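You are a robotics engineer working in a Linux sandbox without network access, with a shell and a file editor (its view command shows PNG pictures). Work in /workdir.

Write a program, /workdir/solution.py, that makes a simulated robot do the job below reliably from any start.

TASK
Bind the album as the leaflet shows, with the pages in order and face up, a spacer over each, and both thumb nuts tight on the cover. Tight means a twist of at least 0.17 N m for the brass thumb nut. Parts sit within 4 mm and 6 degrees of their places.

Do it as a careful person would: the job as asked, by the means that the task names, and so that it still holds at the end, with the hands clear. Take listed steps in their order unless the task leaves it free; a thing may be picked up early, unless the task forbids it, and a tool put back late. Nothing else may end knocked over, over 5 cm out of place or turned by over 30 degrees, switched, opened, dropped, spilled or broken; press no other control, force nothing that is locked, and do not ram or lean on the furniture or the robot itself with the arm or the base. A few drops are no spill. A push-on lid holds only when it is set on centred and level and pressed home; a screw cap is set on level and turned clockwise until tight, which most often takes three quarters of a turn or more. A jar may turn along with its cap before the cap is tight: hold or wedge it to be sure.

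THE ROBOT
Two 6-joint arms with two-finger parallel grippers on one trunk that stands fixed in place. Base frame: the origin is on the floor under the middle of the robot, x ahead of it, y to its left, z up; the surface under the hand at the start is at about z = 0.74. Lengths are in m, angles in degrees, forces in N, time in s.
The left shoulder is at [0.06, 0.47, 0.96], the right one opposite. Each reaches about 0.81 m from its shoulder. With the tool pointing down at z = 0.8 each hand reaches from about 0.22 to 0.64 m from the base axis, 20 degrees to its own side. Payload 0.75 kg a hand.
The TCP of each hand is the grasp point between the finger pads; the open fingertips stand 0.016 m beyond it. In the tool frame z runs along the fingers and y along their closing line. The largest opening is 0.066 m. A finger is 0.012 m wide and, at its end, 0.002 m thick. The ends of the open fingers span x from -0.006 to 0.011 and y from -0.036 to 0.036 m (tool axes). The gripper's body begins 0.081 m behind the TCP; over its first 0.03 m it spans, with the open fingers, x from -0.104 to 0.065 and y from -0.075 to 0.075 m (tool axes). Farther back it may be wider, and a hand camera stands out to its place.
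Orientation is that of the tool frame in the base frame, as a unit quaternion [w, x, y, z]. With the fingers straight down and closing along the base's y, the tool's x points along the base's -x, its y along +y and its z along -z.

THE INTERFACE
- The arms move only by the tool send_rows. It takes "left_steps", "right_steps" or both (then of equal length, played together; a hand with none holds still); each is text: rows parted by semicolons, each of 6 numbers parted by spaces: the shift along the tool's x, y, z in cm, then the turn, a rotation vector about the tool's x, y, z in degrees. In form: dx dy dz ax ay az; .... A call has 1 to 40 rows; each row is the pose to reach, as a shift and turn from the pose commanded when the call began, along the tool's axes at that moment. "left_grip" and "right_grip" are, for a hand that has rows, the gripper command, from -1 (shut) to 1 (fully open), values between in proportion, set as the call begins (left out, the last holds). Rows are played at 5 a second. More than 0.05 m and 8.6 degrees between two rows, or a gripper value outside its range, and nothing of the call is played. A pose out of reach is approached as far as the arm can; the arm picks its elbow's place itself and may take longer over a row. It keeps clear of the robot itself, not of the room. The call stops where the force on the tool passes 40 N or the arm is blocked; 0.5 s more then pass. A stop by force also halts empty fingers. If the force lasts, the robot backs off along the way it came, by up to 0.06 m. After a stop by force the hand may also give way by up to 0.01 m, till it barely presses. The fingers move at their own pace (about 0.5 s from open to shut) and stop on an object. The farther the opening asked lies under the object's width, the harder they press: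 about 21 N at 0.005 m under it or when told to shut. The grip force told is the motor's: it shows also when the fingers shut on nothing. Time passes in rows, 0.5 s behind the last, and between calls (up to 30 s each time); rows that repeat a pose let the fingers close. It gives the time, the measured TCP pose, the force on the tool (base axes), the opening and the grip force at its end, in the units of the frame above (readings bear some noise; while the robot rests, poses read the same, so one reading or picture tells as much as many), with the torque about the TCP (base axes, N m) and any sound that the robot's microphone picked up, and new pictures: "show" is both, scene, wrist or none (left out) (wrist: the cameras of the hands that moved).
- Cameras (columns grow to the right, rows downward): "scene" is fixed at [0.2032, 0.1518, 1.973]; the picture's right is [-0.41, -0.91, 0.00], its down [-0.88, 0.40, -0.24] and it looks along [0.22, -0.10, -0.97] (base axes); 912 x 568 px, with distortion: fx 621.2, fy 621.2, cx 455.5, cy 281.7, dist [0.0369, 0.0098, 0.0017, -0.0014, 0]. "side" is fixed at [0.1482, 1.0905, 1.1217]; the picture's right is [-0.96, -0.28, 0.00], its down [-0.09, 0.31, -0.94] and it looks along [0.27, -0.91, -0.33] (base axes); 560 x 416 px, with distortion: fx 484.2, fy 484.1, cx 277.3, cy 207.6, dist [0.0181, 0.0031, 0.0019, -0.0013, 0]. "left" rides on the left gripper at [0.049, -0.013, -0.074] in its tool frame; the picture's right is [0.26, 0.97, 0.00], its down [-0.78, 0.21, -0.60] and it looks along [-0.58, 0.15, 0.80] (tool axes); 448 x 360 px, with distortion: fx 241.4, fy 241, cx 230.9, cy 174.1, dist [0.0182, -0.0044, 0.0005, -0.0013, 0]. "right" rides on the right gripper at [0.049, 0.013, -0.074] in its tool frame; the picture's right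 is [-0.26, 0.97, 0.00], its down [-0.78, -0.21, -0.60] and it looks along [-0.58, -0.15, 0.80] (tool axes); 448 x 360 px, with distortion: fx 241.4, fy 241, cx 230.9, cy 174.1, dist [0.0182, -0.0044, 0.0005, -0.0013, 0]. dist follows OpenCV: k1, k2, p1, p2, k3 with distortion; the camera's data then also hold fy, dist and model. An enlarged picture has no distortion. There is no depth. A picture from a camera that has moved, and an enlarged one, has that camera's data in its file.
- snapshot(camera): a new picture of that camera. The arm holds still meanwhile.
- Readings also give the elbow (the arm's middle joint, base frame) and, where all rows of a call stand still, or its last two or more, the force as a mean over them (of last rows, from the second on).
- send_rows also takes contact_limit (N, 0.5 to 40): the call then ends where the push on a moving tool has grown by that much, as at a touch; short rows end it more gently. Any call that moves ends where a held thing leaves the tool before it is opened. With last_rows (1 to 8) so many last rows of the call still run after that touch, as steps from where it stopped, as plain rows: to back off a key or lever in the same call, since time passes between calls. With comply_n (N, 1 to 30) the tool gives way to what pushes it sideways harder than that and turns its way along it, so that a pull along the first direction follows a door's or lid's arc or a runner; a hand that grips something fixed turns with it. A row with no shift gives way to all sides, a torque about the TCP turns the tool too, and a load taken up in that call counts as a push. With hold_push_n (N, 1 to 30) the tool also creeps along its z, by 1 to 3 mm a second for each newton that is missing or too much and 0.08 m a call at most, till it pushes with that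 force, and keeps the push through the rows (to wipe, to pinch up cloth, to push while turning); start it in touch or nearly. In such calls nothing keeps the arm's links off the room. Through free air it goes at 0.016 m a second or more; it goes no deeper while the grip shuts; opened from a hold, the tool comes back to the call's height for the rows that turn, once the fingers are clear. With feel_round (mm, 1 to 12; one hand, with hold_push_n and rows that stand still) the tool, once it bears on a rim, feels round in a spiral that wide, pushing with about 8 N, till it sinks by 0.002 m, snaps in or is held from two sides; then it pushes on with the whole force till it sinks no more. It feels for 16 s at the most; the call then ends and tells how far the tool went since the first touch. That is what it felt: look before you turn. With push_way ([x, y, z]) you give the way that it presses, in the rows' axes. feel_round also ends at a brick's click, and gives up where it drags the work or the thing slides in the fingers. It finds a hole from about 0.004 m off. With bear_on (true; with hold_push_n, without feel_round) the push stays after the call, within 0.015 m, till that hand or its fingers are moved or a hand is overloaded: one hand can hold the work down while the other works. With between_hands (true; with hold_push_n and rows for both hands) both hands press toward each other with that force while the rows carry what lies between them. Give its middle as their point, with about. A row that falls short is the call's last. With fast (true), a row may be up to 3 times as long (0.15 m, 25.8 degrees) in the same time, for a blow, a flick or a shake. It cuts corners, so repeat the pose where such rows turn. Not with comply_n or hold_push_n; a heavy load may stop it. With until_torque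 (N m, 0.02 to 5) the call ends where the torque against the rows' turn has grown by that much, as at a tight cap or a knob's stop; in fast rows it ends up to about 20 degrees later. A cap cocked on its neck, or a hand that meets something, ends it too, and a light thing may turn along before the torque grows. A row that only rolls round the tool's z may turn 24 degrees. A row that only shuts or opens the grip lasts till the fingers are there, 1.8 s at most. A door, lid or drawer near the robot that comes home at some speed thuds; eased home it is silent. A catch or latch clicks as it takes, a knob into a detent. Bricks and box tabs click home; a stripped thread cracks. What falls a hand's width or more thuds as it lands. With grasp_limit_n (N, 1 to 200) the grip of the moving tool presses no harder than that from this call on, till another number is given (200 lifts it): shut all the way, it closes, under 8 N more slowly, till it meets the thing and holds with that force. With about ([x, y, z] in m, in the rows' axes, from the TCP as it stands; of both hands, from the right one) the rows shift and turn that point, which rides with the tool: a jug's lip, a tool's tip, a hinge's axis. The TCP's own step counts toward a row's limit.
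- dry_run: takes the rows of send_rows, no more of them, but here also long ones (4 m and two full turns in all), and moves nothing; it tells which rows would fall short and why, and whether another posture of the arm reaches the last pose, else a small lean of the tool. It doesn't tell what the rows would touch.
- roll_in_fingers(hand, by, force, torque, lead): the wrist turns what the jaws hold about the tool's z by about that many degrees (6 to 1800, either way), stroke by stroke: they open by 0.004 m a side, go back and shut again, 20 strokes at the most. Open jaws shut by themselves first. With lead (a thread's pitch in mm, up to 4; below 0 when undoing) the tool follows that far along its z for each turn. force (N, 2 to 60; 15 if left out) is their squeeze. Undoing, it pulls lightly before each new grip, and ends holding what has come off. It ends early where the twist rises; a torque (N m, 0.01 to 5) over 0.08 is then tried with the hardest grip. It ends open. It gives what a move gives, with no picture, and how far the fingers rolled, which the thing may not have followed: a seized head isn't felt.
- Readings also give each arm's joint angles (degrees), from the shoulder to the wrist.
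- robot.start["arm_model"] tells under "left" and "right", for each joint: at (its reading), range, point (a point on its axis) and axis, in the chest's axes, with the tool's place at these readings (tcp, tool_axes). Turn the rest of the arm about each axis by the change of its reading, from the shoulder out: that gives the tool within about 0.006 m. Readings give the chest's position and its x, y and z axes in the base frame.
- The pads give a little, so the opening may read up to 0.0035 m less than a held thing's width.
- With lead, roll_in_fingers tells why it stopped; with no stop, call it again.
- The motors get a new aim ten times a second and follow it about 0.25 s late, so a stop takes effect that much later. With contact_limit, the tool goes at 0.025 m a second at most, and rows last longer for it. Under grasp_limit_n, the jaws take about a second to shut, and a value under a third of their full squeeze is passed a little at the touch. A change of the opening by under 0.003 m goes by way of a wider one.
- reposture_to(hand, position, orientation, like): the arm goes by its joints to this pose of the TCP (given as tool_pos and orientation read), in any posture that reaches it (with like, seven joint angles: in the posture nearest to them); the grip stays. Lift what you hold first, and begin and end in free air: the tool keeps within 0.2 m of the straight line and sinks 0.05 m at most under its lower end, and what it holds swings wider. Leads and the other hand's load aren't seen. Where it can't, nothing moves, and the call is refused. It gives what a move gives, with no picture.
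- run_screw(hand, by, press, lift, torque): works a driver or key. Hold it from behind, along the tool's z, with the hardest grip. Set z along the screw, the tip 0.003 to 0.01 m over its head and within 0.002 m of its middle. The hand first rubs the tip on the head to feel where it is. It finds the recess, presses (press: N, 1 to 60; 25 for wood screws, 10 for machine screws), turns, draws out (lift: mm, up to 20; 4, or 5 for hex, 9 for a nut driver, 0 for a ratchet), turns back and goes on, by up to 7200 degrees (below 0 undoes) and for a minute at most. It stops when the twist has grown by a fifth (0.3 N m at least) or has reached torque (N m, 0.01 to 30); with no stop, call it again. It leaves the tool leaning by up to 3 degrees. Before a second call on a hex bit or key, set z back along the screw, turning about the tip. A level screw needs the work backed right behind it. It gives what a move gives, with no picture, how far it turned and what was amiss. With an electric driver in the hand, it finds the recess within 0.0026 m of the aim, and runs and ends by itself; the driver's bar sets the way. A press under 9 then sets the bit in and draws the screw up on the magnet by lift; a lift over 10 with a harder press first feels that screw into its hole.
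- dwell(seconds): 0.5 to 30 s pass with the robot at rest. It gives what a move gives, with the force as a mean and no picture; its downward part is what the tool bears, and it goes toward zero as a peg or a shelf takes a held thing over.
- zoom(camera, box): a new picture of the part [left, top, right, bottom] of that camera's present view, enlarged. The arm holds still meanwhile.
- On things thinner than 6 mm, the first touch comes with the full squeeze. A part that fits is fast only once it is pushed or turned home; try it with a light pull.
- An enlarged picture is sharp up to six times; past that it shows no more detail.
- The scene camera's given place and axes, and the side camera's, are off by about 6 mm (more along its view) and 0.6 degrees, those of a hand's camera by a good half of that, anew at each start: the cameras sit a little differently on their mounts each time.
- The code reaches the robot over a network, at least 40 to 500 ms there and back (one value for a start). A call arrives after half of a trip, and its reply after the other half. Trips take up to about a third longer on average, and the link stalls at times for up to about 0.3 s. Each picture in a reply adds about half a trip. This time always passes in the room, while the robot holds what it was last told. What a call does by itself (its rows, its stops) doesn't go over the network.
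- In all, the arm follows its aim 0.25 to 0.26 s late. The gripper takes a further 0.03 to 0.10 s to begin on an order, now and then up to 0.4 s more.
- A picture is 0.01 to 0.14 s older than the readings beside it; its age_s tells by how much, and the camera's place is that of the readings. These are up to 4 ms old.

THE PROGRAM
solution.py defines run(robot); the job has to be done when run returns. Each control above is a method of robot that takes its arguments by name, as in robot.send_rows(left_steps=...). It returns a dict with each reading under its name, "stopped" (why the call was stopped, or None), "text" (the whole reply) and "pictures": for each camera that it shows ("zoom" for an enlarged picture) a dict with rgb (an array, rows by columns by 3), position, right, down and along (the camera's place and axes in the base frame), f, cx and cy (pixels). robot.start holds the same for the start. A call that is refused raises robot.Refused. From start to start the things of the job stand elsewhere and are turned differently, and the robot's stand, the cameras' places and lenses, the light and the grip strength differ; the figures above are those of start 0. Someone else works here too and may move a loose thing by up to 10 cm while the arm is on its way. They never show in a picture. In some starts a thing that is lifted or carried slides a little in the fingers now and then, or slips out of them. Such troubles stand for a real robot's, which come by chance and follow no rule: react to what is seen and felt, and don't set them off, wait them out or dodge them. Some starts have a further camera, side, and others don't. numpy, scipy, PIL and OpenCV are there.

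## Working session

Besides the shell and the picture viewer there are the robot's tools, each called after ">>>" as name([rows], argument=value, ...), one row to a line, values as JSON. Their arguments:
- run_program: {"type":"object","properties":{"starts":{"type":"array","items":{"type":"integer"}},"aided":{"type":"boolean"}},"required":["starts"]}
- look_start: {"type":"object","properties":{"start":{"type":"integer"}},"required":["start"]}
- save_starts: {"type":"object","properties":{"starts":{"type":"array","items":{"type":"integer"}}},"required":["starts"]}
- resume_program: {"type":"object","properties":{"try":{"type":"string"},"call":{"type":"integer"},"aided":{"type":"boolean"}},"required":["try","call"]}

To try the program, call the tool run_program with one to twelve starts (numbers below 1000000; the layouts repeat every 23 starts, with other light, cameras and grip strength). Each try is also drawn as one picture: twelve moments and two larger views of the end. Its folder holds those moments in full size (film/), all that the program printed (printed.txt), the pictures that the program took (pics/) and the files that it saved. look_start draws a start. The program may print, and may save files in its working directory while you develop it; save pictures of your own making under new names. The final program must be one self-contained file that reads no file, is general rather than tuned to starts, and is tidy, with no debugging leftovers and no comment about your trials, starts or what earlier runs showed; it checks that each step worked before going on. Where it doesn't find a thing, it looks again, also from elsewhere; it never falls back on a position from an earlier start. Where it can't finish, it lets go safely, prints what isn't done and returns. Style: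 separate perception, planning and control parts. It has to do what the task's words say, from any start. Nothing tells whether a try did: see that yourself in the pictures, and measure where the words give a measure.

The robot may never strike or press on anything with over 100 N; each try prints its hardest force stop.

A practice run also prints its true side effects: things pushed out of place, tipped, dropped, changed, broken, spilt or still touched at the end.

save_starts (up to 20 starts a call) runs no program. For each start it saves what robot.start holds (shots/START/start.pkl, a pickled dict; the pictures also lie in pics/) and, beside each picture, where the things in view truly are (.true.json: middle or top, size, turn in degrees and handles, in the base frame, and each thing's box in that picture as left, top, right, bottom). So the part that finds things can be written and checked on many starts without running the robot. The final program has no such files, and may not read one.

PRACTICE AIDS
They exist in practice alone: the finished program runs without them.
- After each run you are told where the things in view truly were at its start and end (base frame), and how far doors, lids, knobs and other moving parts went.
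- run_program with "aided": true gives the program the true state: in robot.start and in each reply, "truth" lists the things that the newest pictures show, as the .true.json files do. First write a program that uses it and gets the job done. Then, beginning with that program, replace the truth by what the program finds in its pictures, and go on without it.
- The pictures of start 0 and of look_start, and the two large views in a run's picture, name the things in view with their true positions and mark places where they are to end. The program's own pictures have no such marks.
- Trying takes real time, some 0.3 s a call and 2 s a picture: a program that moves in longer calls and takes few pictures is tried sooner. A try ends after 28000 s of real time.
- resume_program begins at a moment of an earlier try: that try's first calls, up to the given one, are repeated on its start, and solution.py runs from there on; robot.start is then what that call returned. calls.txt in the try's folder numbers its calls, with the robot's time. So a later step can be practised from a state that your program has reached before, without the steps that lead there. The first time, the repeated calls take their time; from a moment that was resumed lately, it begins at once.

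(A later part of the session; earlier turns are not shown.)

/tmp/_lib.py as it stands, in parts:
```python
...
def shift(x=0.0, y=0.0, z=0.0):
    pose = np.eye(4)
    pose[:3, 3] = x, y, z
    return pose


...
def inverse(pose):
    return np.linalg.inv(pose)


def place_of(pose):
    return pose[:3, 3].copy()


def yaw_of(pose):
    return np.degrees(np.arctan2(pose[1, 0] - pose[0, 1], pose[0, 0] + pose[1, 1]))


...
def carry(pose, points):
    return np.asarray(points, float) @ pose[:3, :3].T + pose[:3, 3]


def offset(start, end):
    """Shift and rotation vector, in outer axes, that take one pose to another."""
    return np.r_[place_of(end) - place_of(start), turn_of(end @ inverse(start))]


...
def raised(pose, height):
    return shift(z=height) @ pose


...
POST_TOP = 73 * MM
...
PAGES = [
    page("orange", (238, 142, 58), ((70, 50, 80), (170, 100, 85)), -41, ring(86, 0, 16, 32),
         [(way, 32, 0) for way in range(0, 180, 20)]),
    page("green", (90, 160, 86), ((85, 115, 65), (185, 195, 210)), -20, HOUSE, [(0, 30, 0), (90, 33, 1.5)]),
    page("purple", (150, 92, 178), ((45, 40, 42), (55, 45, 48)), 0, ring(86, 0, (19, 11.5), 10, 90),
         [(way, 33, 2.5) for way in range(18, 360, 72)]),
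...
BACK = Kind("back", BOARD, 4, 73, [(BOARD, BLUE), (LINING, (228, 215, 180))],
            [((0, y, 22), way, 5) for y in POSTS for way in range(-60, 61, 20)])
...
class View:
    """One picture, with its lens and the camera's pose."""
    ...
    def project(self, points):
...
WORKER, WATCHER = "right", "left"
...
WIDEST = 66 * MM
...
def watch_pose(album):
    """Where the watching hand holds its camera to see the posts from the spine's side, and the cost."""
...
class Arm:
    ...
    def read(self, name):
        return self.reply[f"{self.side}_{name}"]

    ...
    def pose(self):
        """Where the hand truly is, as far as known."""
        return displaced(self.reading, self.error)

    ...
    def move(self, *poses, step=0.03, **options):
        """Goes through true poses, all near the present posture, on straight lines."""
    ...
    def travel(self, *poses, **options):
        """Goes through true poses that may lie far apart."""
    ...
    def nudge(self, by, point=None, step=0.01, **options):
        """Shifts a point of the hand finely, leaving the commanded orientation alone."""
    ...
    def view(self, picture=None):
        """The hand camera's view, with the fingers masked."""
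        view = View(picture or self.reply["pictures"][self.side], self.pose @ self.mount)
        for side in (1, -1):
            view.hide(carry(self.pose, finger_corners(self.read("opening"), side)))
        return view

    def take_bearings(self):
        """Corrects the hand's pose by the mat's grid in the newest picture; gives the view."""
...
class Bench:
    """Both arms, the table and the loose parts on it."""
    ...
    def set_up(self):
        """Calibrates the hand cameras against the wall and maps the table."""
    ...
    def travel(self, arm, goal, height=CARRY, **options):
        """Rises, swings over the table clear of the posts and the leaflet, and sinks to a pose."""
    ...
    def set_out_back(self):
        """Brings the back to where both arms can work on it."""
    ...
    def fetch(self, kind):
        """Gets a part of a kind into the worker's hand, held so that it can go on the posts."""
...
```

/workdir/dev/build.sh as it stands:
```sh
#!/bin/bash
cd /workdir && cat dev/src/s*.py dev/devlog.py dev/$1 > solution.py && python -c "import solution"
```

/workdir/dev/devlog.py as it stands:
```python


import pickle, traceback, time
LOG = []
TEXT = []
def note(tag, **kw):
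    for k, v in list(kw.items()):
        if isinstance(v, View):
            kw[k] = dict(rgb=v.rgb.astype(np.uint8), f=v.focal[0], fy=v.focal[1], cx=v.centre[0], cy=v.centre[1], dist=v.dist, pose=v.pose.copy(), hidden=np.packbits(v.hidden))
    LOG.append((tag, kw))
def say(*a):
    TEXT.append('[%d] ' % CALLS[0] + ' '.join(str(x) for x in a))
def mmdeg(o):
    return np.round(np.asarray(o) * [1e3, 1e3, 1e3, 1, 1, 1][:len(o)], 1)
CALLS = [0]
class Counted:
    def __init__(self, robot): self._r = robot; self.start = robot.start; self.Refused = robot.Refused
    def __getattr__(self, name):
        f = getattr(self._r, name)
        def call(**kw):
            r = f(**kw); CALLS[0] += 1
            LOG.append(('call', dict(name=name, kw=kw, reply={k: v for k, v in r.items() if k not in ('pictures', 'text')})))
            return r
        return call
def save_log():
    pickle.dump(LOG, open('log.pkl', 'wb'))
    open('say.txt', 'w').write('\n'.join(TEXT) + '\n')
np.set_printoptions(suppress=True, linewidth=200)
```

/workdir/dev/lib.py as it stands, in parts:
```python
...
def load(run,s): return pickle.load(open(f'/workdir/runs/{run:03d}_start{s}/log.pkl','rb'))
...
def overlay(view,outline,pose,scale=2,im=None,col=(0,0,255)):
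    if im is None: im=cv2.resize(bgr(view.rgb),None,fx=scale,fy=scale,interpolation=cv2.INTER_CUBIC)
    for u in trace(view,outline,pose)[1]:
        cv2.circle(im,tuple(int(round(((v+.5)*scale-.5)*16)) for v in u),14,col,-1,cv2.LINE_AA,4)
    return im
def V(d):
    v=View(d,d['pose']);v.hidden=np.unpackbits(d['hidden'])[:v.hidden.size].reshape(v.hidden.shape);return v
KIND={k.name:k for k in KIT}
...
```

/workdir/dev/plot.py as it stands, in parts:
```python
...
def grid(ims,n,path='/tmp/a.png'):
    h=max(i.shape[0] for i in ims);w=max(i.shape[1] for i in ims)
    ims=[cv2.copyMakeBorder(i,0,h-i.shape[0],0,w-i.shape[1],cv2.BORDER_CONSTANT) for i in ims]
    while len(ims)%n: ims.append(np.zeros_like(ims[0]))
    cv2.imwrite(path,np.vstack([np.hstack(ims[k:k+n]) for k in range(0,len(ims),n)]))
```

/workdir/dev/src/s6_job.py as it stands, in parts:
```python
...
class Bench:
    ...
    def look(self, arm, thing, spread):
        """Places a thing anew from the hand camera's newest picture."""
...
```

```bash
cd /workdir; cat dev/src/s6_job.py; cat dev/simplan.py; cat dev/lib.py; cat dev/layouts.py; cat dev/a21.py
```

```text
# =============================================================================
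# Control: handling parts on the table
# =============================================================================

class Bench:
    """Both arms, the table and the loose parts on it."""

    def __init__(self, robot):
        self.robot = robot
        self.arms = {side: Arm(robot, side) for side in LINKAGES}
        self.loose, self.things = list(KIT), []
        self.album = self.table = self.scene = self.planner = None
        self.map_errors = []

    def set_up(self):
        """Calibrates the hand cameras against the wall and maps the table."""
        for arm in self.arms.values():
            for pitch in (80, 95, 65):
                arm.reposture(shift(0.40, arm.linkage.shoulder[1], 1.15) @ turn(y=-pitch) @ DOWN)
                picture = self.robot.zoom(camera=arm.side, box=[110, 55, 350, 248])["pictures"]["zoom"]
                mount, share = camera_mount(View(picture, arm.mount), arm.read("opening"))
                if share > 0.8:
                    arm.mount = mount
                    break
            arm.reposture(self.berth(arm))
        view = View(self.robot.snapshot(camera="scene")["pictures"]["scene"])
        camera = pose_from_grid(view)
        self.scene = view.pose = view.pose if camera is None else camera
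        self.table = Table(view)
        self.map_things(view)

    @staticmethod
    def berth(arm):
        side = -arm.linkage.mirror
        return shift(0.12, 0.78 * side, 0.97) @ turn(z=80 * side) @ DOWN

    def park(self, *sides):
        for side in sides or self.arms:
            arm = self.arms[side]
            if length(place_of(arm.pose) - place_of(self.berth(arm))) > 0.04:
                self.travel(arm, self.berth(arm), grip=WIDEST)

    def map_things(self, view=None):
        """Finds the loose parts with the scene camera."""
        if view is None:
            self.park()
            bias = np.median(self.map_errors, axis=0) if self.map_errors else (0, 0)
            view = View(self.robot.snapshot(camera="scene")["pictures"]["scene"], shift(*bias) @ self.scene)
        known = [self.album] if self.album else []
        self.things = survey(view, self.table, self.loose, known) + known
        self.planner = Planner(self.table, self.things)
        say("map", len(self.things), [(t.kind.name, round(t.score, 2)) for t in self.things if t.score < 0.65])  # DEV
        note("map", view=view, things=[(t.kind.name, t.pose, t.score) for t in self.things])  # DEV

    def travel(self, arm, goal, height=CARRY, **options):
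        """Rises, swings over the table clear of the posts and the leaflet, and sinks to a pose."""
        def aloft(pose):
            return raised(pose, max(0.0, TABLE + height - pose[2, 3]))

        def drawn_back(pose):
            near = 0.14 - distance_to(self.table.leaflet, place_of(pose))
            return [shift(x=-near) @ aloft(pose)] if near > 0.02 else []

        route = [aloft(arm.pose)] if arm.pose[2, 3] < TABLE + height - 5 * MM else []
        route += drawn_back(arm.pose) + drawn_back(goal) + [aloft(goal)]
        return arm.travel(*route, *([goal] if goal[2, 3] < TABLE + height - MM else []), **options)

    def look(self, arm, thing, spread):
        """Places a thing anew from the hand camera's newest picture."""
        view = arm.take_bearings()
        kind = thing.kind
        yaws = yaw_of(thing.pose) + np.arange(-12, 13, 3) if kind.period else [yaw_of(thing.pose)]
        match = search(view, kind, thing.middle, (spread, spread), yaws)[0]
        pose, share = fit_outline(view, kind.outline, match.pose, LYING if view.gridded else UNSURE, (4, 2.5, 1.5, 1.5))
        say("look", arm.side, kind.name, "grid", view.gridded, "match %.2f share %.2f" % (match.score, share), "moved", mmdeg(offset(thing.pose, pose)), "err", mmdeg(arm.error)[2:])  # DEV
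        note("look", view=view, kind=kind.name, pose=pose, match=match.pose, before=thing.pose, q=arm.q, error=arm.error, side=arm.side)  # DEV
        if match.score < 0.5 or share < 0.35:
            raise Trouble(f"the {kind.name} is not where it was")
        thing.pose = pose

    def pick(self, arm, thing, grasp):
        """Takes a thing in the hand, guided by the hand's camera."""
        self.park(*(side for side in self.arms if side != arm.side))
        above = 0.085 if thing.kind is BACK else 0.075
        self.travel(arm, raised(thing.pose @ grasp.hold, above), grip=WIDEST, show="wrist")
        self.look(arm, thing, 0.03)
        arm.move(raised(thing.pose @ grasp.hold, 0.028), show="wrist")
        self.look(arm, thing, 0.008)
        goal = thing.pose @ grasp.hold
        arm.move(raised(goal, 0.014), grip=grasp.opening)
        for height in (0.007, 0.0):
            arm.nudge(place_of(raised(goal, height)) - place_of(arm.pose))
        say("grasp off", mmdeg(offset(goal, arm.pose)))  # DEV
        arm.set_grip(0.0, rows=4)
        say("closed", arm.read("opening"), arm.read("finger_force"), "off", mmdeg(offset(goal, arm.pose)))  # DEV
        if not self.holds(arm, grasp):
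            raise Trouble(f"the fingers missed the {thing.kind.name}")
        return inverse(thing.pose) @ arm.pose

    @staticmethod
    def holds(arm, grasp):
        return arm.read("opening") > (1.0 * MM if grasp.width < 10 * MM else 16 * MM)

    def place(self, arm, thing, grasp, pose):
        """Carries the held thing to a pose on the table and lets go."""
        goal = pose @ grasp.hold
        self.travel(arm, raised(goal, 0.02))
        if thing.kind is BACK: note("carried", pic=self.robot.snapshot(camera="side")["pictures"]["side"], hand=self.robot.snapshot(camera=arm.side)["pictures"][arm.side])  # DEV
        arm.move(raised(goal, -1.5 * MM), step=0.01)
        say("placed", arm.read("opening"), mmdeg(offset(goal, arm.pose)))  # DEV
        arm.set_grip(grasp.opening)
        arm.move(raised(goal, 0.03))
        thing.pose = pose

    def shift_thing(self, thing, worth, reserved=(), poses=None, may_clear=True):
        """One pick and place toward poses of low cost; clears the spot first. False if there is none."""
        reserved = list(reserved) + ([self.album] if self.album and self.album not in reserved else [])
        hop = self.planner.hop(thing, worth, reserved, poses, may_clear)
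        if hop is None:
            return False
        side, grasp, pose, in_the_way = hop
        say("hop", thing.kind.name, side, "tilt", grasp.tilt, np.round(thing.middle[:2], 3), "->", np.round(pose[:2, 3], 3), round(yaw_of(pose)), [t.kind.name for t in in_the_way])  # DEV
        site = pose if thing.kind is BACK and poses is not None else None
        for other in in_the_way:
            if not self.shift_thing(other, self.handy(other.kind, site, 4), reserved + [Thing(thing.kind, pose)], may_clear=False):
                raise Trouble(f"there is no room for the {other.kind.name}")
        self.pick(self.arms[side], thing, grasp)
        self.place(self.arms[side], thing, grasp, pose)
        return True

    def handy(self, kind, site=None, middle=0.0):
        """The cost of poses for a part that the worker is to take next."""
        if kind is BACK:
            grasps = [(grasp.cost, grasp) for grasp in grasps_of(BACK, 10)]
        else:
            grasps = threading_grasps(kind, self.album.pose if self.album else flat(0.42, -0.19, -80) if site is None else site)

        def worth(poses):
            spots = poses[:, :3, :3] @ kind.middle + poses[:, :3, 3]
            far = length(spots[:, :2] - LINKAGES[WORKER].shoulder[:2])
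            near = far < 0.68
            cost = 4 + 12 * far
            cost[near] = np.minimum(cost[near], pick_cost(sorted(grasps, key=lambda way: way[0])[:12], poses[near]))
            return cost + middle * ((abs(spots[:, 1]) < 0.14) & (spots[:, 0] < 0.5))
        return worth

    def the(self, kind):
        """The loose thing of a kind that lies nearest to the worker."""
        things = [thing for thing in self.things if thing.kind is kind and thing is not self.album]
        if not things:
            raise Trouble(f"no {kind.name} is in sight")
        return min(things, key=lambda thing: length(thing.middle - LINKAGES[WORKER].shoulder))

    def set_out_back(self):
        """Brings the back to where both arms can work on it."""
        sites, costs = self.planner.sites()
        for _ in range(4):
            back = self.the(BACK)
            if self.shift_thing(back, lambda poses: costs[length(poses[:, None, :2, 3] - sites[:, :2, 3]).argmin(1)], poses=sites):
                self.album = back
                self.loose.remove(BACK)
                return
            if not self.shift_thing(back, self.handy(BACK)):
                break
        raise Trouble("the back cannot be brought within reach")

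    def fetch(self, kind):
        """Gets a part of a kind into the worker's hand, held so that it can go on the posts."""
        grasps = threading_grasps(kind, self.album.pose)
        for _ in range(4):
            ways = [(cost + strain(WORKER, thing.pose @ grasp.hold), index, grasp)
                    for index, thing in enumerate(self.things) if thing.kind is kind for cost, grasp in grasps]
            for cost, index, grasp in sorted(ways, key=lambda way: way[0]):
                thing = self.things[index]
                if cost < np.inf and self.planner.clear_for(thing.pose @ grasp.hold, grasp, thing):
                    say("fetch", kind.name, "tilt", grasp.tilt, "cost %.1f" % cost)  # DEV
                    return thing, grasp, self.pick(self.arms[WORKER], thing, grasp)
            if not self.shift_thing(self.the(kind), self.handy(kind)):
                break
        raise Trouble(f"the {kind.name} cannot be brought within reach")
# planner only, on the true layouts
from lib import *
import lib,sys
from layouts import things as tr
from a21 import kind_of,truth_pose
out=[]
lib.say=lambda *a: out.append(' '.join(map(str,a)))
for s in (map(int,sys.argv[1:]) if len(sys.argv)>1 else range(23)):
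    st=pickle.load(open(f'../shots/{s}/start.pkl','rb'))
    class R: start=st
    B=Bench(R);v=View(st['pictures']['scene']);v.pose=pose_from_grid(v);B.table=Table(v)
    B.things=[Thing(kind_of(t['name']),truth_pose(t)) for t in tr(s) if 'leaf' not in t['name']];B.planner=Planner(B.table,B.things)
    B.pick=lambda *a:None
    def place(arm,thing,grasp,pose): thing.pose=pose; out.append(f'{thing.kind.name[:3]}:{arm.side[0]}{grasp.tilt}'+('!' if grasp.askew else ''))
    B.place=place;out.clear();t0=time.time()
    try:
        B.set_out_back();out.append('|')
        for k in STACK+[NUT,NUT]:
            if not any(t.kind is k for t in B.things): out.append('(no %s)'%k.name);continue
            th,g,_=B.fetch(k);B.things.remove(th);out.append(f'+{g.tilt or ""}')
    except Trouble as e: out.append('TROUBLE '+str(e))
    print(s,np.round([B.table.near,B.table.leaflet[:,0].min()],2),None if B.album is None else (np.round(B.album.pose[:2,3],2),round(yaw_of(B.album.pose))),round(time.time()-t0),' '.join(o for o in out if len(sys.argv)>1 or not o.startswith(('hop','fetch'))),flush=True)
import glob,re,os
_src=''.join(open(f).read() for f in sorted(glob.glob('/workdir/dev/src/s*.py')))
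open('/tmp/_lib.py','w').write(_src)
exec(compile(_src,'/tmp/_lib.py','exec'))
import pickle,time
from plot import grid,panel
def load(run,s): return pickle.load(open(f'/workdir/runs/{run:03d}_start{s}/log.pkl','rb'))
def bgr(a): return np.clip(a[...,::-1],0,255).astype(np.uint8).copy()
def overlay(view,outline,pose,scale=2,im=None,col=(0,0,255)):
    if im is None: im=cv2.resize(bgr(view.rgb),None,fx=scale,fy=scale,interpolation=cv2.INTER_CUBIC)
    for u in trace(view,outline,pose)[1]:
        cv2.circle(im,tuple(int(round(((v+.5)*scale-.5)*16)) for v in u),14,col,-1,cv2.LINE_AA,4)
    return im
def V(d):
    v=View(d,d['pose']);v.hidden=np.unpackbits(d['hidden'])[:v.hidden.size].reshape(v.hidden.shape);return v
KIND={k.name:k for k in KIT}
def say(*a):pass
def note(*a,**k):pass
def mmdeg(o): return np.round(np.asarray(o) * [1e3, 1e3, 1e3, 1, 1, 1][:len(o)], 1)
np.set_printoptions(suppress=True, linewidth=200)
import json,glob,numpy as np,cv2
def things(s):
    T={}
    for f in sorted(glob.glob(f'/workdir/shots/{s}/pics/000_*.true.json')):
        for t in json.load(open(f))['things']:
            T[(t['name'],tuple(t['centre']))]=t
    return list(T.values())
if __name__=='__main__':
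    ims=[]
    col={'orange':(0,140,255),'green':(0,170,0),'purple':(160,0,120),'yellow':(0,210,230),'pink':(180,130,255),'back':(200,60,0),'cover':(120,30,0),'spacer':(60,100,140),'nut':(0,120,160)}
    for s in range(23):
        im=np.full((250,400,3),255,np.uint8)
        f=lambda p:(int(200-p[1]*280),int(250-(p[0]-0.02)*280))
        for m in (1,-1):
            cv2.circle(im,f((0.06,0.47*m)),int(0.6*280),(200,200,200))
        for t in things(s):
            c=np.array(t['centre'][:2]);a=np.radians(t['yaw']);ex=np.array([np.cos(a),np.sin(a)]);ey=np.array([-ex[1],ex[0]])
            k=[v for n,v in col.items() if n in t['name']];k=k[0] if k else (0,0,0)
            sz=t['size']
            P=[f(c+ex*sz[0]/2*i+ey*sz[1]/2*j) for i,j in((1,1),(1,-1),(-1,-1),(-1,1))]
            cv2.polylines(im,[np.array(P)],True,k,2)
            if any(n in t['name'] for n in('page','back','cover')):
                for j in(1,-1): cv2.circle(im,f(c-ex*(sz[0]/2-0.015)+ey*0.032*j),2,(0,0,0),-1)
        cv2.putText(im,str(s),(5,20),0,.6,(0,0,0),2);ims.append(im)
    from plot import grid
    grid(ims,4,'/tmp/a.png')
from lib import *
from layouts import things as tr
def kind_of(n):
    for k in KIT:
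        if k.name.split()[0] in n: return k
def truth_pose(t):
    k=kind_of(t['name']); return flat(*t['centre'][:2],t['yaw'])@shift(*-k.middle)
if __name__=='__main__':
  ims=[]
  for s in(0,2,9,15,19):
    L=load(13,s)
    for t,kw in L:
        if t=='fingers':
            class R: start={f"{kw['side']}_orientation":[0,0,1,0],f"{kw['side']}_tool_pos":[.4,0,1]}
            A=Arm(R,kw['side']);t0=time.time();M,sh=camera_mount(View(kw['pic'],A.mount),kw['opening']);print(s,kw['side'],np.round(offset(A.mount,M)*[1e3,1e3,1e3,1,1,1],2),round(sh,2),round(time.time()-t0,2))
    kw=[kw for t,kw in L if t=='scene'][0];v=View(kw['pic']);P=pose_from_grid(v);print('grid',v.grid_info,None if P is None else np.round(offset(v.pose,P)*[1e3,1e3,1e3,1,1,1],2))
    if P is not None:v.pose=P
    t0=time.time();T=Table(v);F=survey(v,T,KIT);print(s,round(time.time()-t0,1),np.round([T.near,T.left,T.right],3),len(F))
    o=''
    for th in F:
        t=min((t for t in kw['truth'] if kind_of(t['name'])==th.kind),key=lambda t:length(np.array(t['centre'][:2])-th.middle[:2]))
        o+=f"{th.kind.name[:4]} {th.score:.2f} {np.round((th.middle[:2]-t['centre'][:2])*1e3)} {wrapped(yaw_of(th.pose)-t['yaw'],th.kind.period or 1):.0f}; "
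    print(o)
    im=bgr(v.rgb)
    for th in F: overlay(v,th.kind.outline,th.pose,1,im)
    cv2.polylines(im,[v.project(np.c_[T.leaflet,0*T.leaflet[:,0]+TABLE]).astype(np.int32)],True,(0,255,0));ims.append(im)
  grid(ims[:4],2)
```

```bash
cd /workdir/dev; python layouts.py; cp /tmp/a.png /tmp/layouts.png; cat plot.py; cat x1.py; ls ../runs/013_start0 ../runs/013_start0/*
```

```text
import numpy as np, cv2
COL=[(200,0,0),(0,0,220),(0,150,0),(200,0,200),(0,140,200),(0,0,0),(160,160,0)]
def panel(series,title='',w=400,h=260,line=True,ylim=None):
    im=np.full((h,w,3),255,np.uint8)
    X=np.concatenate([np.asarray(s[0],float) for s in series]);Y=np.concatenate([np.asarray(s[1],float) for s in series])
    x0,x1=np.nanmin(X),np.nanmax(X);y0,y1=(np.nanmin(Y),np.nanmax(Y)) if ylim is None else ylim
    if x1==x0:x1+=1
    if y1==y0:y1+=1
    f=lambda x,y:(int(42+(x-x0)/(x1-x0)*(w-50)),int(h-18-(y-y0)/(y1-y0)*(h-36)))
    for k in range(5):
        y=y0+(y1-y0)*k/4;x=x0+(x1-x0)*k/4
        cv2.line(im,f(x0,y),f(x1,y),(225,225,225));cv2.putText(im,f'{y:.3g}',(0,f(x0,y)[1]+4),0,.35,(0,0,0))
        cv2.line(im,f(x,y0),f(x,y1),(225,225,225));cv2.putText(im,f'{x:.3g}',(min(w-35,f(x,y0)[0]-10),h-4),0,.35,(0,0,0))
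    if y0<0<y1: cv2.line(im,f(x0,0),f(x1,0),(150,150,150))
    for i,s in enumerate(series):
        P=[f(a,b) for a,b in zip(s[0],s[1]) if np.isfinite(b)]
        for p in P: cv2.circle(im,p,2,COL[i%7],-1)
        if line: cv2.polylines(im,[np.array(P)],False,COL[i%7],1,cv2.LINE_AA)
    cv2.putText(im,title,(45,12),0,.42,(0,0,0));return im
def grid(ims,n,path='/tmp/a.png'):
    h=max(i.shape[0] for i in ims);w=max(i.shape[1] for i in ims)
    ims=[cv2.copyMakeBorder(i,0,h-i.shape[0],0,w-i.shape[1],cv2.BORDER_CONSTANT) for i in ims]
    while len(ims)%n: ims.append(np.zeros_like(ims[0]))
    cv2.imwrite(path,np.vstack([np.hstack(ims[k:k+n]) for k in range(0,len(ims),n)]))

def tilt_for(arm, point, yaws):
    best = None
    for yaw in yaws:
        for tilt in range(-35, 26, 5):
            pose = shift(*point) @ turn(z=yaw) @ turn(y=tilt) @ DOWN
            s = min(arm.linkage.slack(pose), arm.linkage.slack(raised(pose, 0.08)))
            if s > 3:
                c = abs(tilt) + abs(arm.linkage.joints(pose)[5]) / 40
                if best is None or c < best[0]: best = (c, pose, tilt)
    return best
def run(robot):
    arms = {s: Arm(robot, s) for s in ('left', 'right')}
    for s, m in (('left', 1), ('right', -1)):
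        arms[s].reposture(shift(0.40, 0.47 * m, 1.15) @ turn(y=-80) @ DOWN)
        r = robot.zoom(camera=s, box=[110, 60, 350, 253]); note('fingers', side=s, pic=r['pictures']['zoom'], opening=arms[s].read('opening'))
        arms[s].reposture(shift(0.10, 0.80 * m, 1.0) @ turn(z=90 * m) @ DOWN)
    r = robot.snapshot(camera='scene'); note('scene', pic=r['pictures']['scene'], truth=r['truth'])
    truth = r['truth']
    for t in truth: print(t['name'], t['centre'], t['yaw'])
    for s, m in (('left', 1), ('right', -1)):
        A = arms[s]; nsp = 0
        for t in truth:
            n = t['name']; c = t['centre']
            if 'leaf' in n or (c[1] > 0) != (m > 0): continue
            if 'spacer' in n:
                nsp += 1
                if nsp > 2: continue
            P = flat(c[0], c[1], t['yaw'])
            if 'page' in n: g, yaws = [0.0175, 0, 0.003], (0, 180, 60, 120, 240, 300)
            elif 'cover' in n: g, yaws = [0.01, 0, 0.005], (0, 180)
            elif 'spacer' in n: g, yaws = [0, 0, 0.001], (90, 270)
            elif 'nut' in n: g, yaws = [0, 0, 0.001], range(0, 360, 20)
            else: g, yaws = [-0.062, 0.032, 0.05], range(0, 360, 20)
            b = tilt_for(A, carry(P, g), [t['yaw'] + y for y in yaws])
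            if b is None: print('no reach', n); continue
            up = raised(A.pose, 0.9 - A.pose[2, 3])
            A.travel(up, raised(b[1], 0.9 - b[1][2, 3]))
            for h in (0.08, 0.03):
                goal = raised(b[1], h + (0.01 if 'back' in n else 0))
                r = A.move(goal, show='wrist')
                note('look', side=s, pic=r['pictures'][s], truth=t, reading=A.reading, opening=A.read('opening'), h=h, goal=goal, q=A.q)
                print(n, 'tilt', b[2], np.round(offset(goal, A.reading) * [1e3, 1e3, 1e3, 1, 1, 1], 1), r['stopped'])
        if s == 'right':
            G = shift(0.42, -0.25, 0.86) @ turn(z=90) @ DOWN
            A.travel(raised(A.pose, 0.9 - A.pose[2, 3]), G)
            rng = np.random.default_rng(1)
            for k in range(14):
                pt = lambda: carry(A.reading, [-0.086, 0, 0])
                goal = pt() + np.r_[rng.normal(0, 1.5, 2), -rng.uniform(0, 3)] * MM; out = []
                for i in range(4):
                    A.nudge(goal - pt(), pt()); out.append(np.round((pt() - goal) * 1e3, 1))
                print(*out)
        A.travel(raised(A.pose, 0.9 - A.pose[2, 3]), shift(0.10, 0.80 * m, 1.0) @ turn(z=90 * m) @ DOWN)
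    save_log()
../runs/013_start0/calls.txt
../runs/013_start0/film.png
../runs/013_start0/log.pkl
../runs/013_start0/printed.txt
../runs/013_start0/solution.py

../runs/013_start0:
calls.txt
film
film.png
log.pkl
pics
printed.txt
solution.py

../runs/013_start0/film:
00_0s.png
01_11s.png
02_20s.png
03_38s.png
04_52s.png
05_73s.png
06_88s.png
07_101s.png
08_112s.png
09_133s.png
10_148s.png
11_164s.png

../runs/013_start0/pics:
000_left.json
000_left.png
000_right.json
000_right.png
000_scene.json
000_scene.png
000_side.json
000_side.png
002_zoom.json
002_zoom.png
006_zoom.json
006_zoom.png
009_scene.json
009_scene.png
013_left.json
013_left.png
014_left.json
014_left.png
017_left.json
017_left.png
018_left.json
018_left.png
021_left.json
021_left.png
022_left.json
022_left.png
025_left.json
025_left.png
026_left.json
026_left.png
029_left.json
029_left.png
030_left.json
030_left.png
033_left.json
033_left.png
034_left.json
034_left.png
041_right.json
041_right.png
042_right.json
042_right.png
045_right.json
045_right.png
046_right.json
046_right.png
049_right.json
049_right.png
050_right.json
050_right.png
053_right.json
053_right.png
054_right.json
054_right.png
057_right.json
057_right.png
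058_right.json
058_right.png
```

View /tmp/layouts.png

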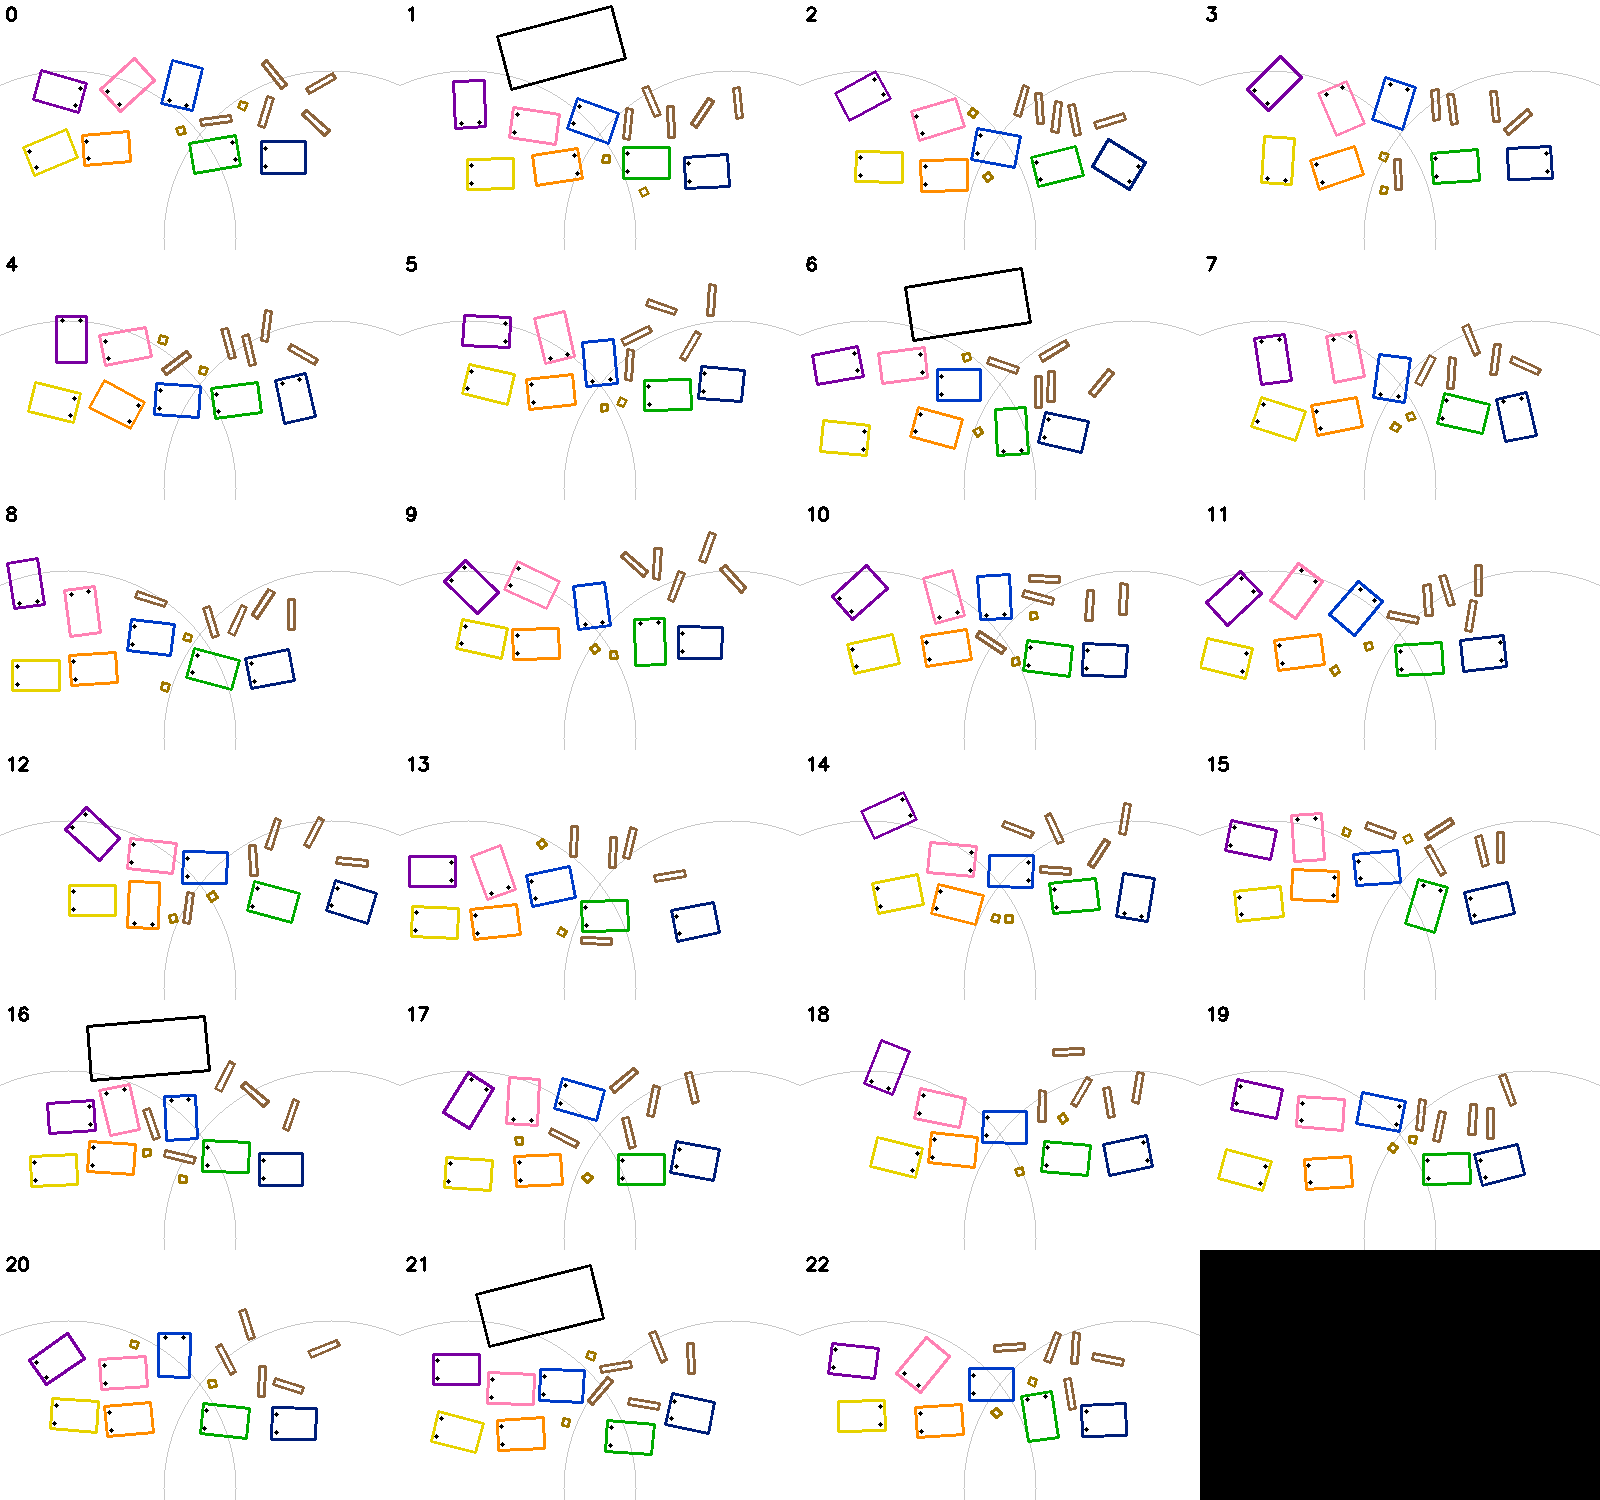

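View /workdir/start0/pics/000_scene.png

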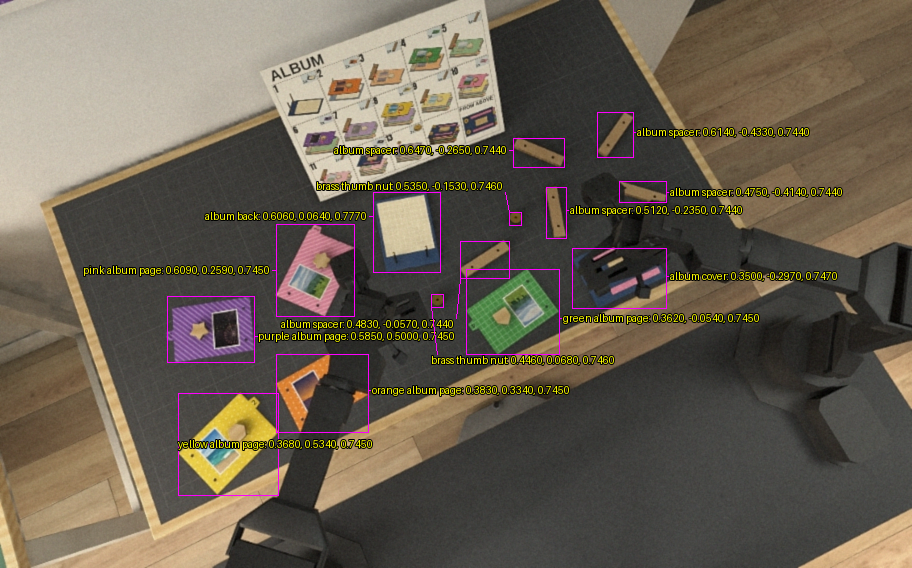

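```bash
cd /workdir; cat > dev/x2.py <<'EOF'

def tr(r, word):
    return [(t['name'], t['centre'], t['yaw']) for t in r.get('truth', []) if word in t['name']]
def run(robot):
    robot = Counted(robot)
    try:
        B = Bench(robot); B.set_up()
        say('table', B.table.near, B.table.left, B.table.right)
        B.set_out_back()
        W, L = B.arms[WORKER], B.arms[WATCHER]
        thing, grasp, hold = B.fetch(PAGES[0])
        say('hold', mmdeg(offset(grasp.hold, hold)))
        hand = watch_pose(B.album.pose)[0]
        B.travel(L, hand, show='wrist')
        v = L.take_bearings(); note('watch', view=v, album=B.album.pose, truth=L.reply.get('truth'))
        say('watch grid', v.gridded, mmdeg(L.error))
        L.move(hand, show='wrist')
        v = L.take_bearings(); note('watch', view=v, album=B.album.pose, truth=L.reply.get('truth'))
        def zoom(tag, s=3, **kw):
            c = L.view(v_pic).project(carry(B.album.pose, [0.02, 0, 0.06]))
            box = [int(c[0] - 224 / s), int(c[1] - 180 / s), int(c[0] + 224 / s), int(c[1] + 180 / s)]
            r = robot.zoom(camera=WATCHER, box=box); L.reply = r
            note(tag, view=View(r['pictures']['zoom'], L.pose @ L.mount), album=B.album.pose, truth=r.get('truth'), box=box, **kw)
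        v_pic = L.reply['pictures'][WATCHER]
        zoom('zoom')
        goal = raised(B.album.pose, POST_TOP + 0.03) @ hold
        B.travel(W, goal, height=0.11, show='wrist')
        note('hover', view=W.take_bearings(), hold=hold, truth=W.reply.get('truth'))
        for h in (0.025, 0.012):
            W.move(raised(B.album.pose, POST_TOP + h) @ hold)
            zoom('zoom', part=W.pose @ inverse(hold)); zoom('zoom', 2, part=W.pose @ inverse(hold))
        r = robot.snapshot(camera='scene'); say(tr(r, 'back'), tr(r, 'orange'), B.album.pose[:3, 3], yaw_of(B.album.pose))
    except Exception:
        say(traceback.format_exc())
    save_log()
EOF
dev/build.sh x2.py
```

```text
(no output)
```

>>> run_program(starts=[2,3], aided=true)

```text
start 2: the program ran to its end; ended at 41 s after 18 calls; force stops 0; side effects: none; picture: runs/014_start2/film.png
truly, at the start (base frame, m): album back middle [0.384, 0.013, 0.777], turned -101.0 degrees; orange album page middle [0.286, 0.199, 0.745], turned -89.0 degrees; album spacer middle [0.525, -0.14, 0.744], turned 94.0 degrees; green album page middle [0.318, -0.204, 0.745], turned -76.0 degrees; album spacer middle [0.495, -0.203, 0.744], turned -97.0 degrees; purple album page middle [0.57, 0.49, 0.745], turned 119.0 degrees; album spacer middle [0.485, -0.266, 0.744], turned -80.0 degrees; yellow album page middle [0.316, 0.431, 0.745], turned -91.0 degrees; album spacer middle [0.551, -0.077, 0.744], turned -107.0 degrees; pink album page middle [0.487, 0.223, 0.745], turned -73.0 degrees; album spacer middle [0.48, -0.394, 0.744], turned -163.0 degrees; album cover middle [0.326, -0.425, 0.747], turned 58.0 degrees; brass thumb nut middle [0.509, 0.096, 0.746], turned -37.0 degrees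; brass thumb nut middle [0.281, 0.043, 0.746], turned 38.0 degrees
truly, at the end (base frame, m): album back middle [0.384, 0.013, 0.777], turned -101.0 degrees; orange album page middle [0.286, 0.199, 0.745], turned -89.0 degrees; album spacer middle [0.525, -0.14, 0.744], turned 94.0 degrees; green album page middle [0.578, -0.519, 0.745], turned -119.0 degrees; album spacer middle [0.495, -0.203, 0.744], turned -97.0 degrees; purple album page middle [0.57, 0.49, 0.745], turned 119.0 degrees; album spacer middle [0.485, -0.266, 0.744], turned -80.0 degrees; yellow album page middle [0.316, 0.431, 0.745], turned -91.0 degrees; album spacer middle [0.551, -0.077, 0.744], turned -107.0 degrees; pink album page middle [0.487, 0.223, 0.745], turned -73.0 degrees; album spacer middle [0.48, -0.394, 0.744], turned -163.0 degrees; album cover middle [0.326, -0.425, 0.747], turned 58.0 degrees; brass thumb nut middle [0.509, 0.096, 0.746], turned -37.0 degrees; brass thumb nut middle [0.281, 0.043, 0.746], turned 38.0 degrees; album leaflet middle [0.778, 0.038, 0.873], turned -79.0 degrees

start 3: the program ran to its end; ended at 42 s after 18 calls; force stops 0; side effects: none; picture: runs/014_start3/film.png
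truly, at the start (base frame, m): album back middle [0.543, 0.022, 0.777], turned 162.0 degrees; orange album page middle [0.314, 0.224, 0.745], turned -72.0 degrees; album spacer middle [0.538, -0.128, 0.744], turned -87.0 degrees; green album page middle [0.318, -0.197, 0.745], turned -86.0 degrees; album spacer middle [0.522, -0.187, 0.744], turned -82.0 degrees; purple album page middle [0.615, 0.448, 0.745], turned -45.0 degrees; album spacer middle [0.289, 0.006, 0.744], turned 92.0 degrees; yellow album page middle [0.339, 0.435, 0.745], turned -4.0 degrees; album spacer middle [0.532, -0.34, 0.744], turned -84.0 degrees; pink album page middle [0.525, 0.208, 0.745], turned -157.0 degrees; album spacer middle [0.477, -0.421, 0.744], turned -140.0 degrees; album cover middle [0.33, -0.463, 0.747], turned 92.0 degrees; brass thumb nut middle [0.234, 0.057, 0.746], turned -7.0 degrees; brass thumb nut middle [0.353, 0.058, 0.746], turned 71.0 degrees
truly, at the end (base frame, m): album back middle [0.543, 0.022, 0.777], turned 162.0 degrees; orange album page middle [0.314, 0.224, 0.745], turned -72.0 degrees; album spacer middle [0.538, -0.128, 0.744], turned -87.0 degrees; green album page middle [0.476, -0.609, 0.745], turned -106.0 degrees; album spacer middle [0.522, -0.187, 0.744], turned -82.0 degrees; purple album page middle [0.615, 0.448, 0.745], turned -45.0 degrees; album spacer middle [0.289, 0.006, 0.744], turned 92.0 degrees; yellow album page middle [0.339, 0.435, 0.745], turned -4.0 degrees; album spacer middle [0.532, -0.34, 0.744], turned -84.0 degrees; pink album page middle [0.525, 0.208, 0.745], turned -157.0 degrees; album spacer middle [0.477, -0.421, 0.744], turned -140.0 degrees; album cover middle [0.33, -0.463, 0.747], turned 92.0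 degrees; brass thumb nut middle [0.234, 0.057, 0.746], turned -7.0 degrees; brass thumb nut middle [0.353, 0.058, 0.746], turned 71.0 degrees; album leaflet middle [0.765, 0.033, 0.873], turned -90.0 degrees
```

```bash
cd /workdir; cat runs/014_start2/say.txt; cat runs/014_start3/say.txt
```

```text
[7] map 14 []
[7] table 0.24200000000000005 0.652 -0.608
[7] hop back right tilt -18 [0.394 0.016] -> [ 0.362 -0.14 ] -90 ['green page']
[7] hop green page right tilt 0 [ 0.328 -0.202] -> [ 0.611 -0.459] -120 []
[8] look right green page grid True match 0.85 share 0.97 moved [-9.3 -5.7  0.2 -0.2  0.  -0.1] err [ 0.2 -0.2 -1.4  3.4]
[9] look right green page grid True match 0.82 share 0.97 moved [-0.1 -0.4 -0.4  0.2 -0.   0.4] err [-0.4 -0.1 -1.5  3.5]
[12] grasp off [-1.7 -1.8 -0.4 -0.2  0.3  0.2]
[13] closed 0.0289 33.0 off [-0.  -0.3 -0.3 -0.1  0.2  0.6]
[15] placed 0.0289 [-0.1 -1.3  1.4  0.  -0.   0. ]
[18] look right back grid True match 0.47 share 0.96 moved [-4.9 -7.3 -0.1 -0.1  0.  -0.1] err [ 1.5 -0.1 -2.1  2.4]
[18] Traceback (most recent call last):
  File "solution.py", line 1262, in run
    B.set_out_back()
    ~~~~~~~~~~~~~~^^
  File "solution.py", line 1204, in set_out_back
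    if self.shift_thing(back, lambda poses: costs[length(poses[:, None, :2, 3] - sites[:, :2, 3]).argmin(1)], poses=sites):
       ~~~~~~~~~~~~~~~~^^^^^^^^^^^^^^^^^^^^^^^^^^^^^^^^^^^^^^^^^^^^^^^^^^^^^^^^^^^^^^^^^^^^^^^^^^^^^^^^^^^^^^^^^^^^^^^^^^^
  File "solution.py", line 1172, in shift_thing
    self.pick(self.arms[side], thing, grasp)
    ~~~~~~~~~^^^^^^^^^^^^^^^^^^^^^^^^^^^^^^^
  File "solution.py", line 1131, in pick
    self.look(arm, thing, 0.03)
    ~~~~~~~~~^^^^^^^^^^^^^^^^^^
  File "solution.py", line 1123, in look
    raise Trouble(f"the {kind.name} is not where it was")
<run_path>.Trouble: the back is not where it was

[7] map 13 []
[7] table 0.23400000000000004 0.652 -0.7
[7] hop back right tilt -40 [0.549 0.023] -> [ 0.364 -0.14 ] -90 ['green page']
[7] hop green page right tilt 0 [ 0.322 -0.197] -> [ 0.497 -0.544] -105 []
[8] look right green page grid True match 0.88 share 0.98 moved [-4.3 -0.1  0.1 -0.  -0.1  0.2] err [-0.5 -0.1 -0.1 -2.1]
[9] look right green page grid True match 0.83 share 0.95 moved [-0.4  0.2 -0.2  0.1 -0.1  0.1] err [-0.8 -0.1 -0.2 -2.2]
[12] grasp off [ 1.4  2.1 -0.5 -0.5  0.4  0.1]
[13] closed 0.0288 27.2 off [ 1.9  3.3 -0.6 -0.5  0.4  0.2]
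[15] placed 0.0288 [-1.2 -0.1 -0.4 -0.1 -0.2  0.1]
[18] look right back grid True match 0.05 share 0.39 moved [ 5.1 44.  -0.   0.   0.  12.1] err [-1.3  1.2  1.1 -1.6]
[18] Traceback (most recent call last):
  File "solution.py", line 1262, in run
    B.set_out_back()
    ~~~~~~~~~~~~~~^^
  File "solution.py", line 1204, in set_out_back
    if self.shift_thing(back, lambda poses: costs[length(poses[:, None, :2, 3] - sites[:, :2, 3]).argmin(1)], poses=sites):
       ~~~~~~~~~~~~~~~~^^^^^^^^^^^^^^^^^^^^^^^^^^^^^^^^^^^^^^^^^^^^^^^^^^^^^^^^^^^^^^^^^^^^^^^^^^^^^^^^^^^^^^^^^^^^^^^^^^^
  File "solution.py", line 1172, in shift_thing
    self.pick(self.arms[side], thing, grasp)
    ~~~~~~~~~^^^^^^^^^^^^^^^^^^^^^^^^^^^^^^^
  File "solution.py", line 1131, in pick
    self.look(arm, thing, 0.03)
    ~~~~~~~~~^^^^^^^^^^^^^^^^^^
  File "solution.py", line 1123, in look
    raise Trouble(f"the {kind.name} is not where it was")
<run_path>.Trouble: the back is not where it was
```

```bash
cd /workdir/dev; cat > b1.py <<'EOF'
from lib import *
import sys
run=int(sys.argv[1]);ims=[]
for s in map(int,sys.argv[2:]):
    for t,kw in load(run,s):
        if t=='look':
            v=V(kw['view']);im=overlay(v,KIND[kw['kind']].outline,kw['pose'],1);overlay(v,KIND[kw['kind']].outline,kw['before'],1,im,(0,255,0));ims.append(im)
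grid(ims[-12:],3)
EOF
python b1.py 14 2 3
```

```text
(no output)
```

View /tmp/a.png

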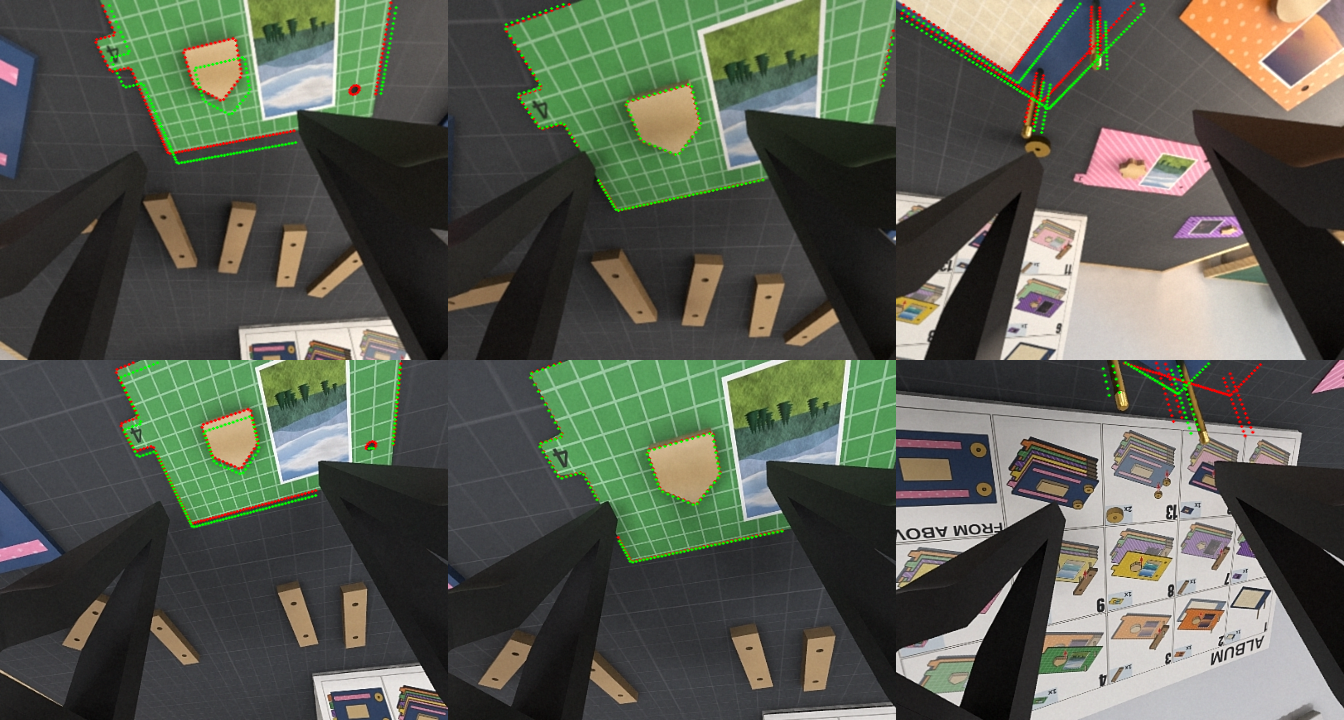

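```bash
cd /workdir; python - <<'EOF'
p='dev/src/s6_job.py';s=open(p).read()
s=s.replace('''        above = 0.085 if thing.kind is BACK else 0.075
        self.travel(arm, raised(thing.pose @ grasp.hold, above), grip=WIDEST, show="wrist")
        self.look(arm, thing, 0.03)
        arm.move(raised(thing.pose @ grasp.hold, 0.028), show="wrist")
        self.look(arm, thing, 0.008)
''','''        far, near = (0.11, 0.06) if thing.kind is BACK else (0.08, 0.03)
        self.travel(arm, thing.pose @ grasp.hold @ shift(z=-far), grip=WIDEST, show="wrist")
        self.look(arm, thing, 0.03)
        arm.move(thing.pose @ grasp.hold @ shift(z=-near), show="wrist")
        self.look(arm, thing, 0.008)
''')
s=s.replace('''        arm.move(raised(goal, 0.014), grip=grasp.opening)
        for height in (0.007, 0.0):
            arm.nudge(place_of(raised(goal, height)) - place_of(arm.pose))
''','''        arm.move(goal @ shift(z=-0.016), grip=grasp.opening)
        say("above off", mmdeg(offset(goal @ shift(z=-0.016), arm.pose)))  # DEV
        arm.move(goal, step=0.01)
''')
s=s.replace("if match.score < 0.5 or share < 0.35:","if match.score + share < 1.0:")
open(p,'w').write(s)
EOF
dev/build.sh x2.py
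```

```text
(no output)
```

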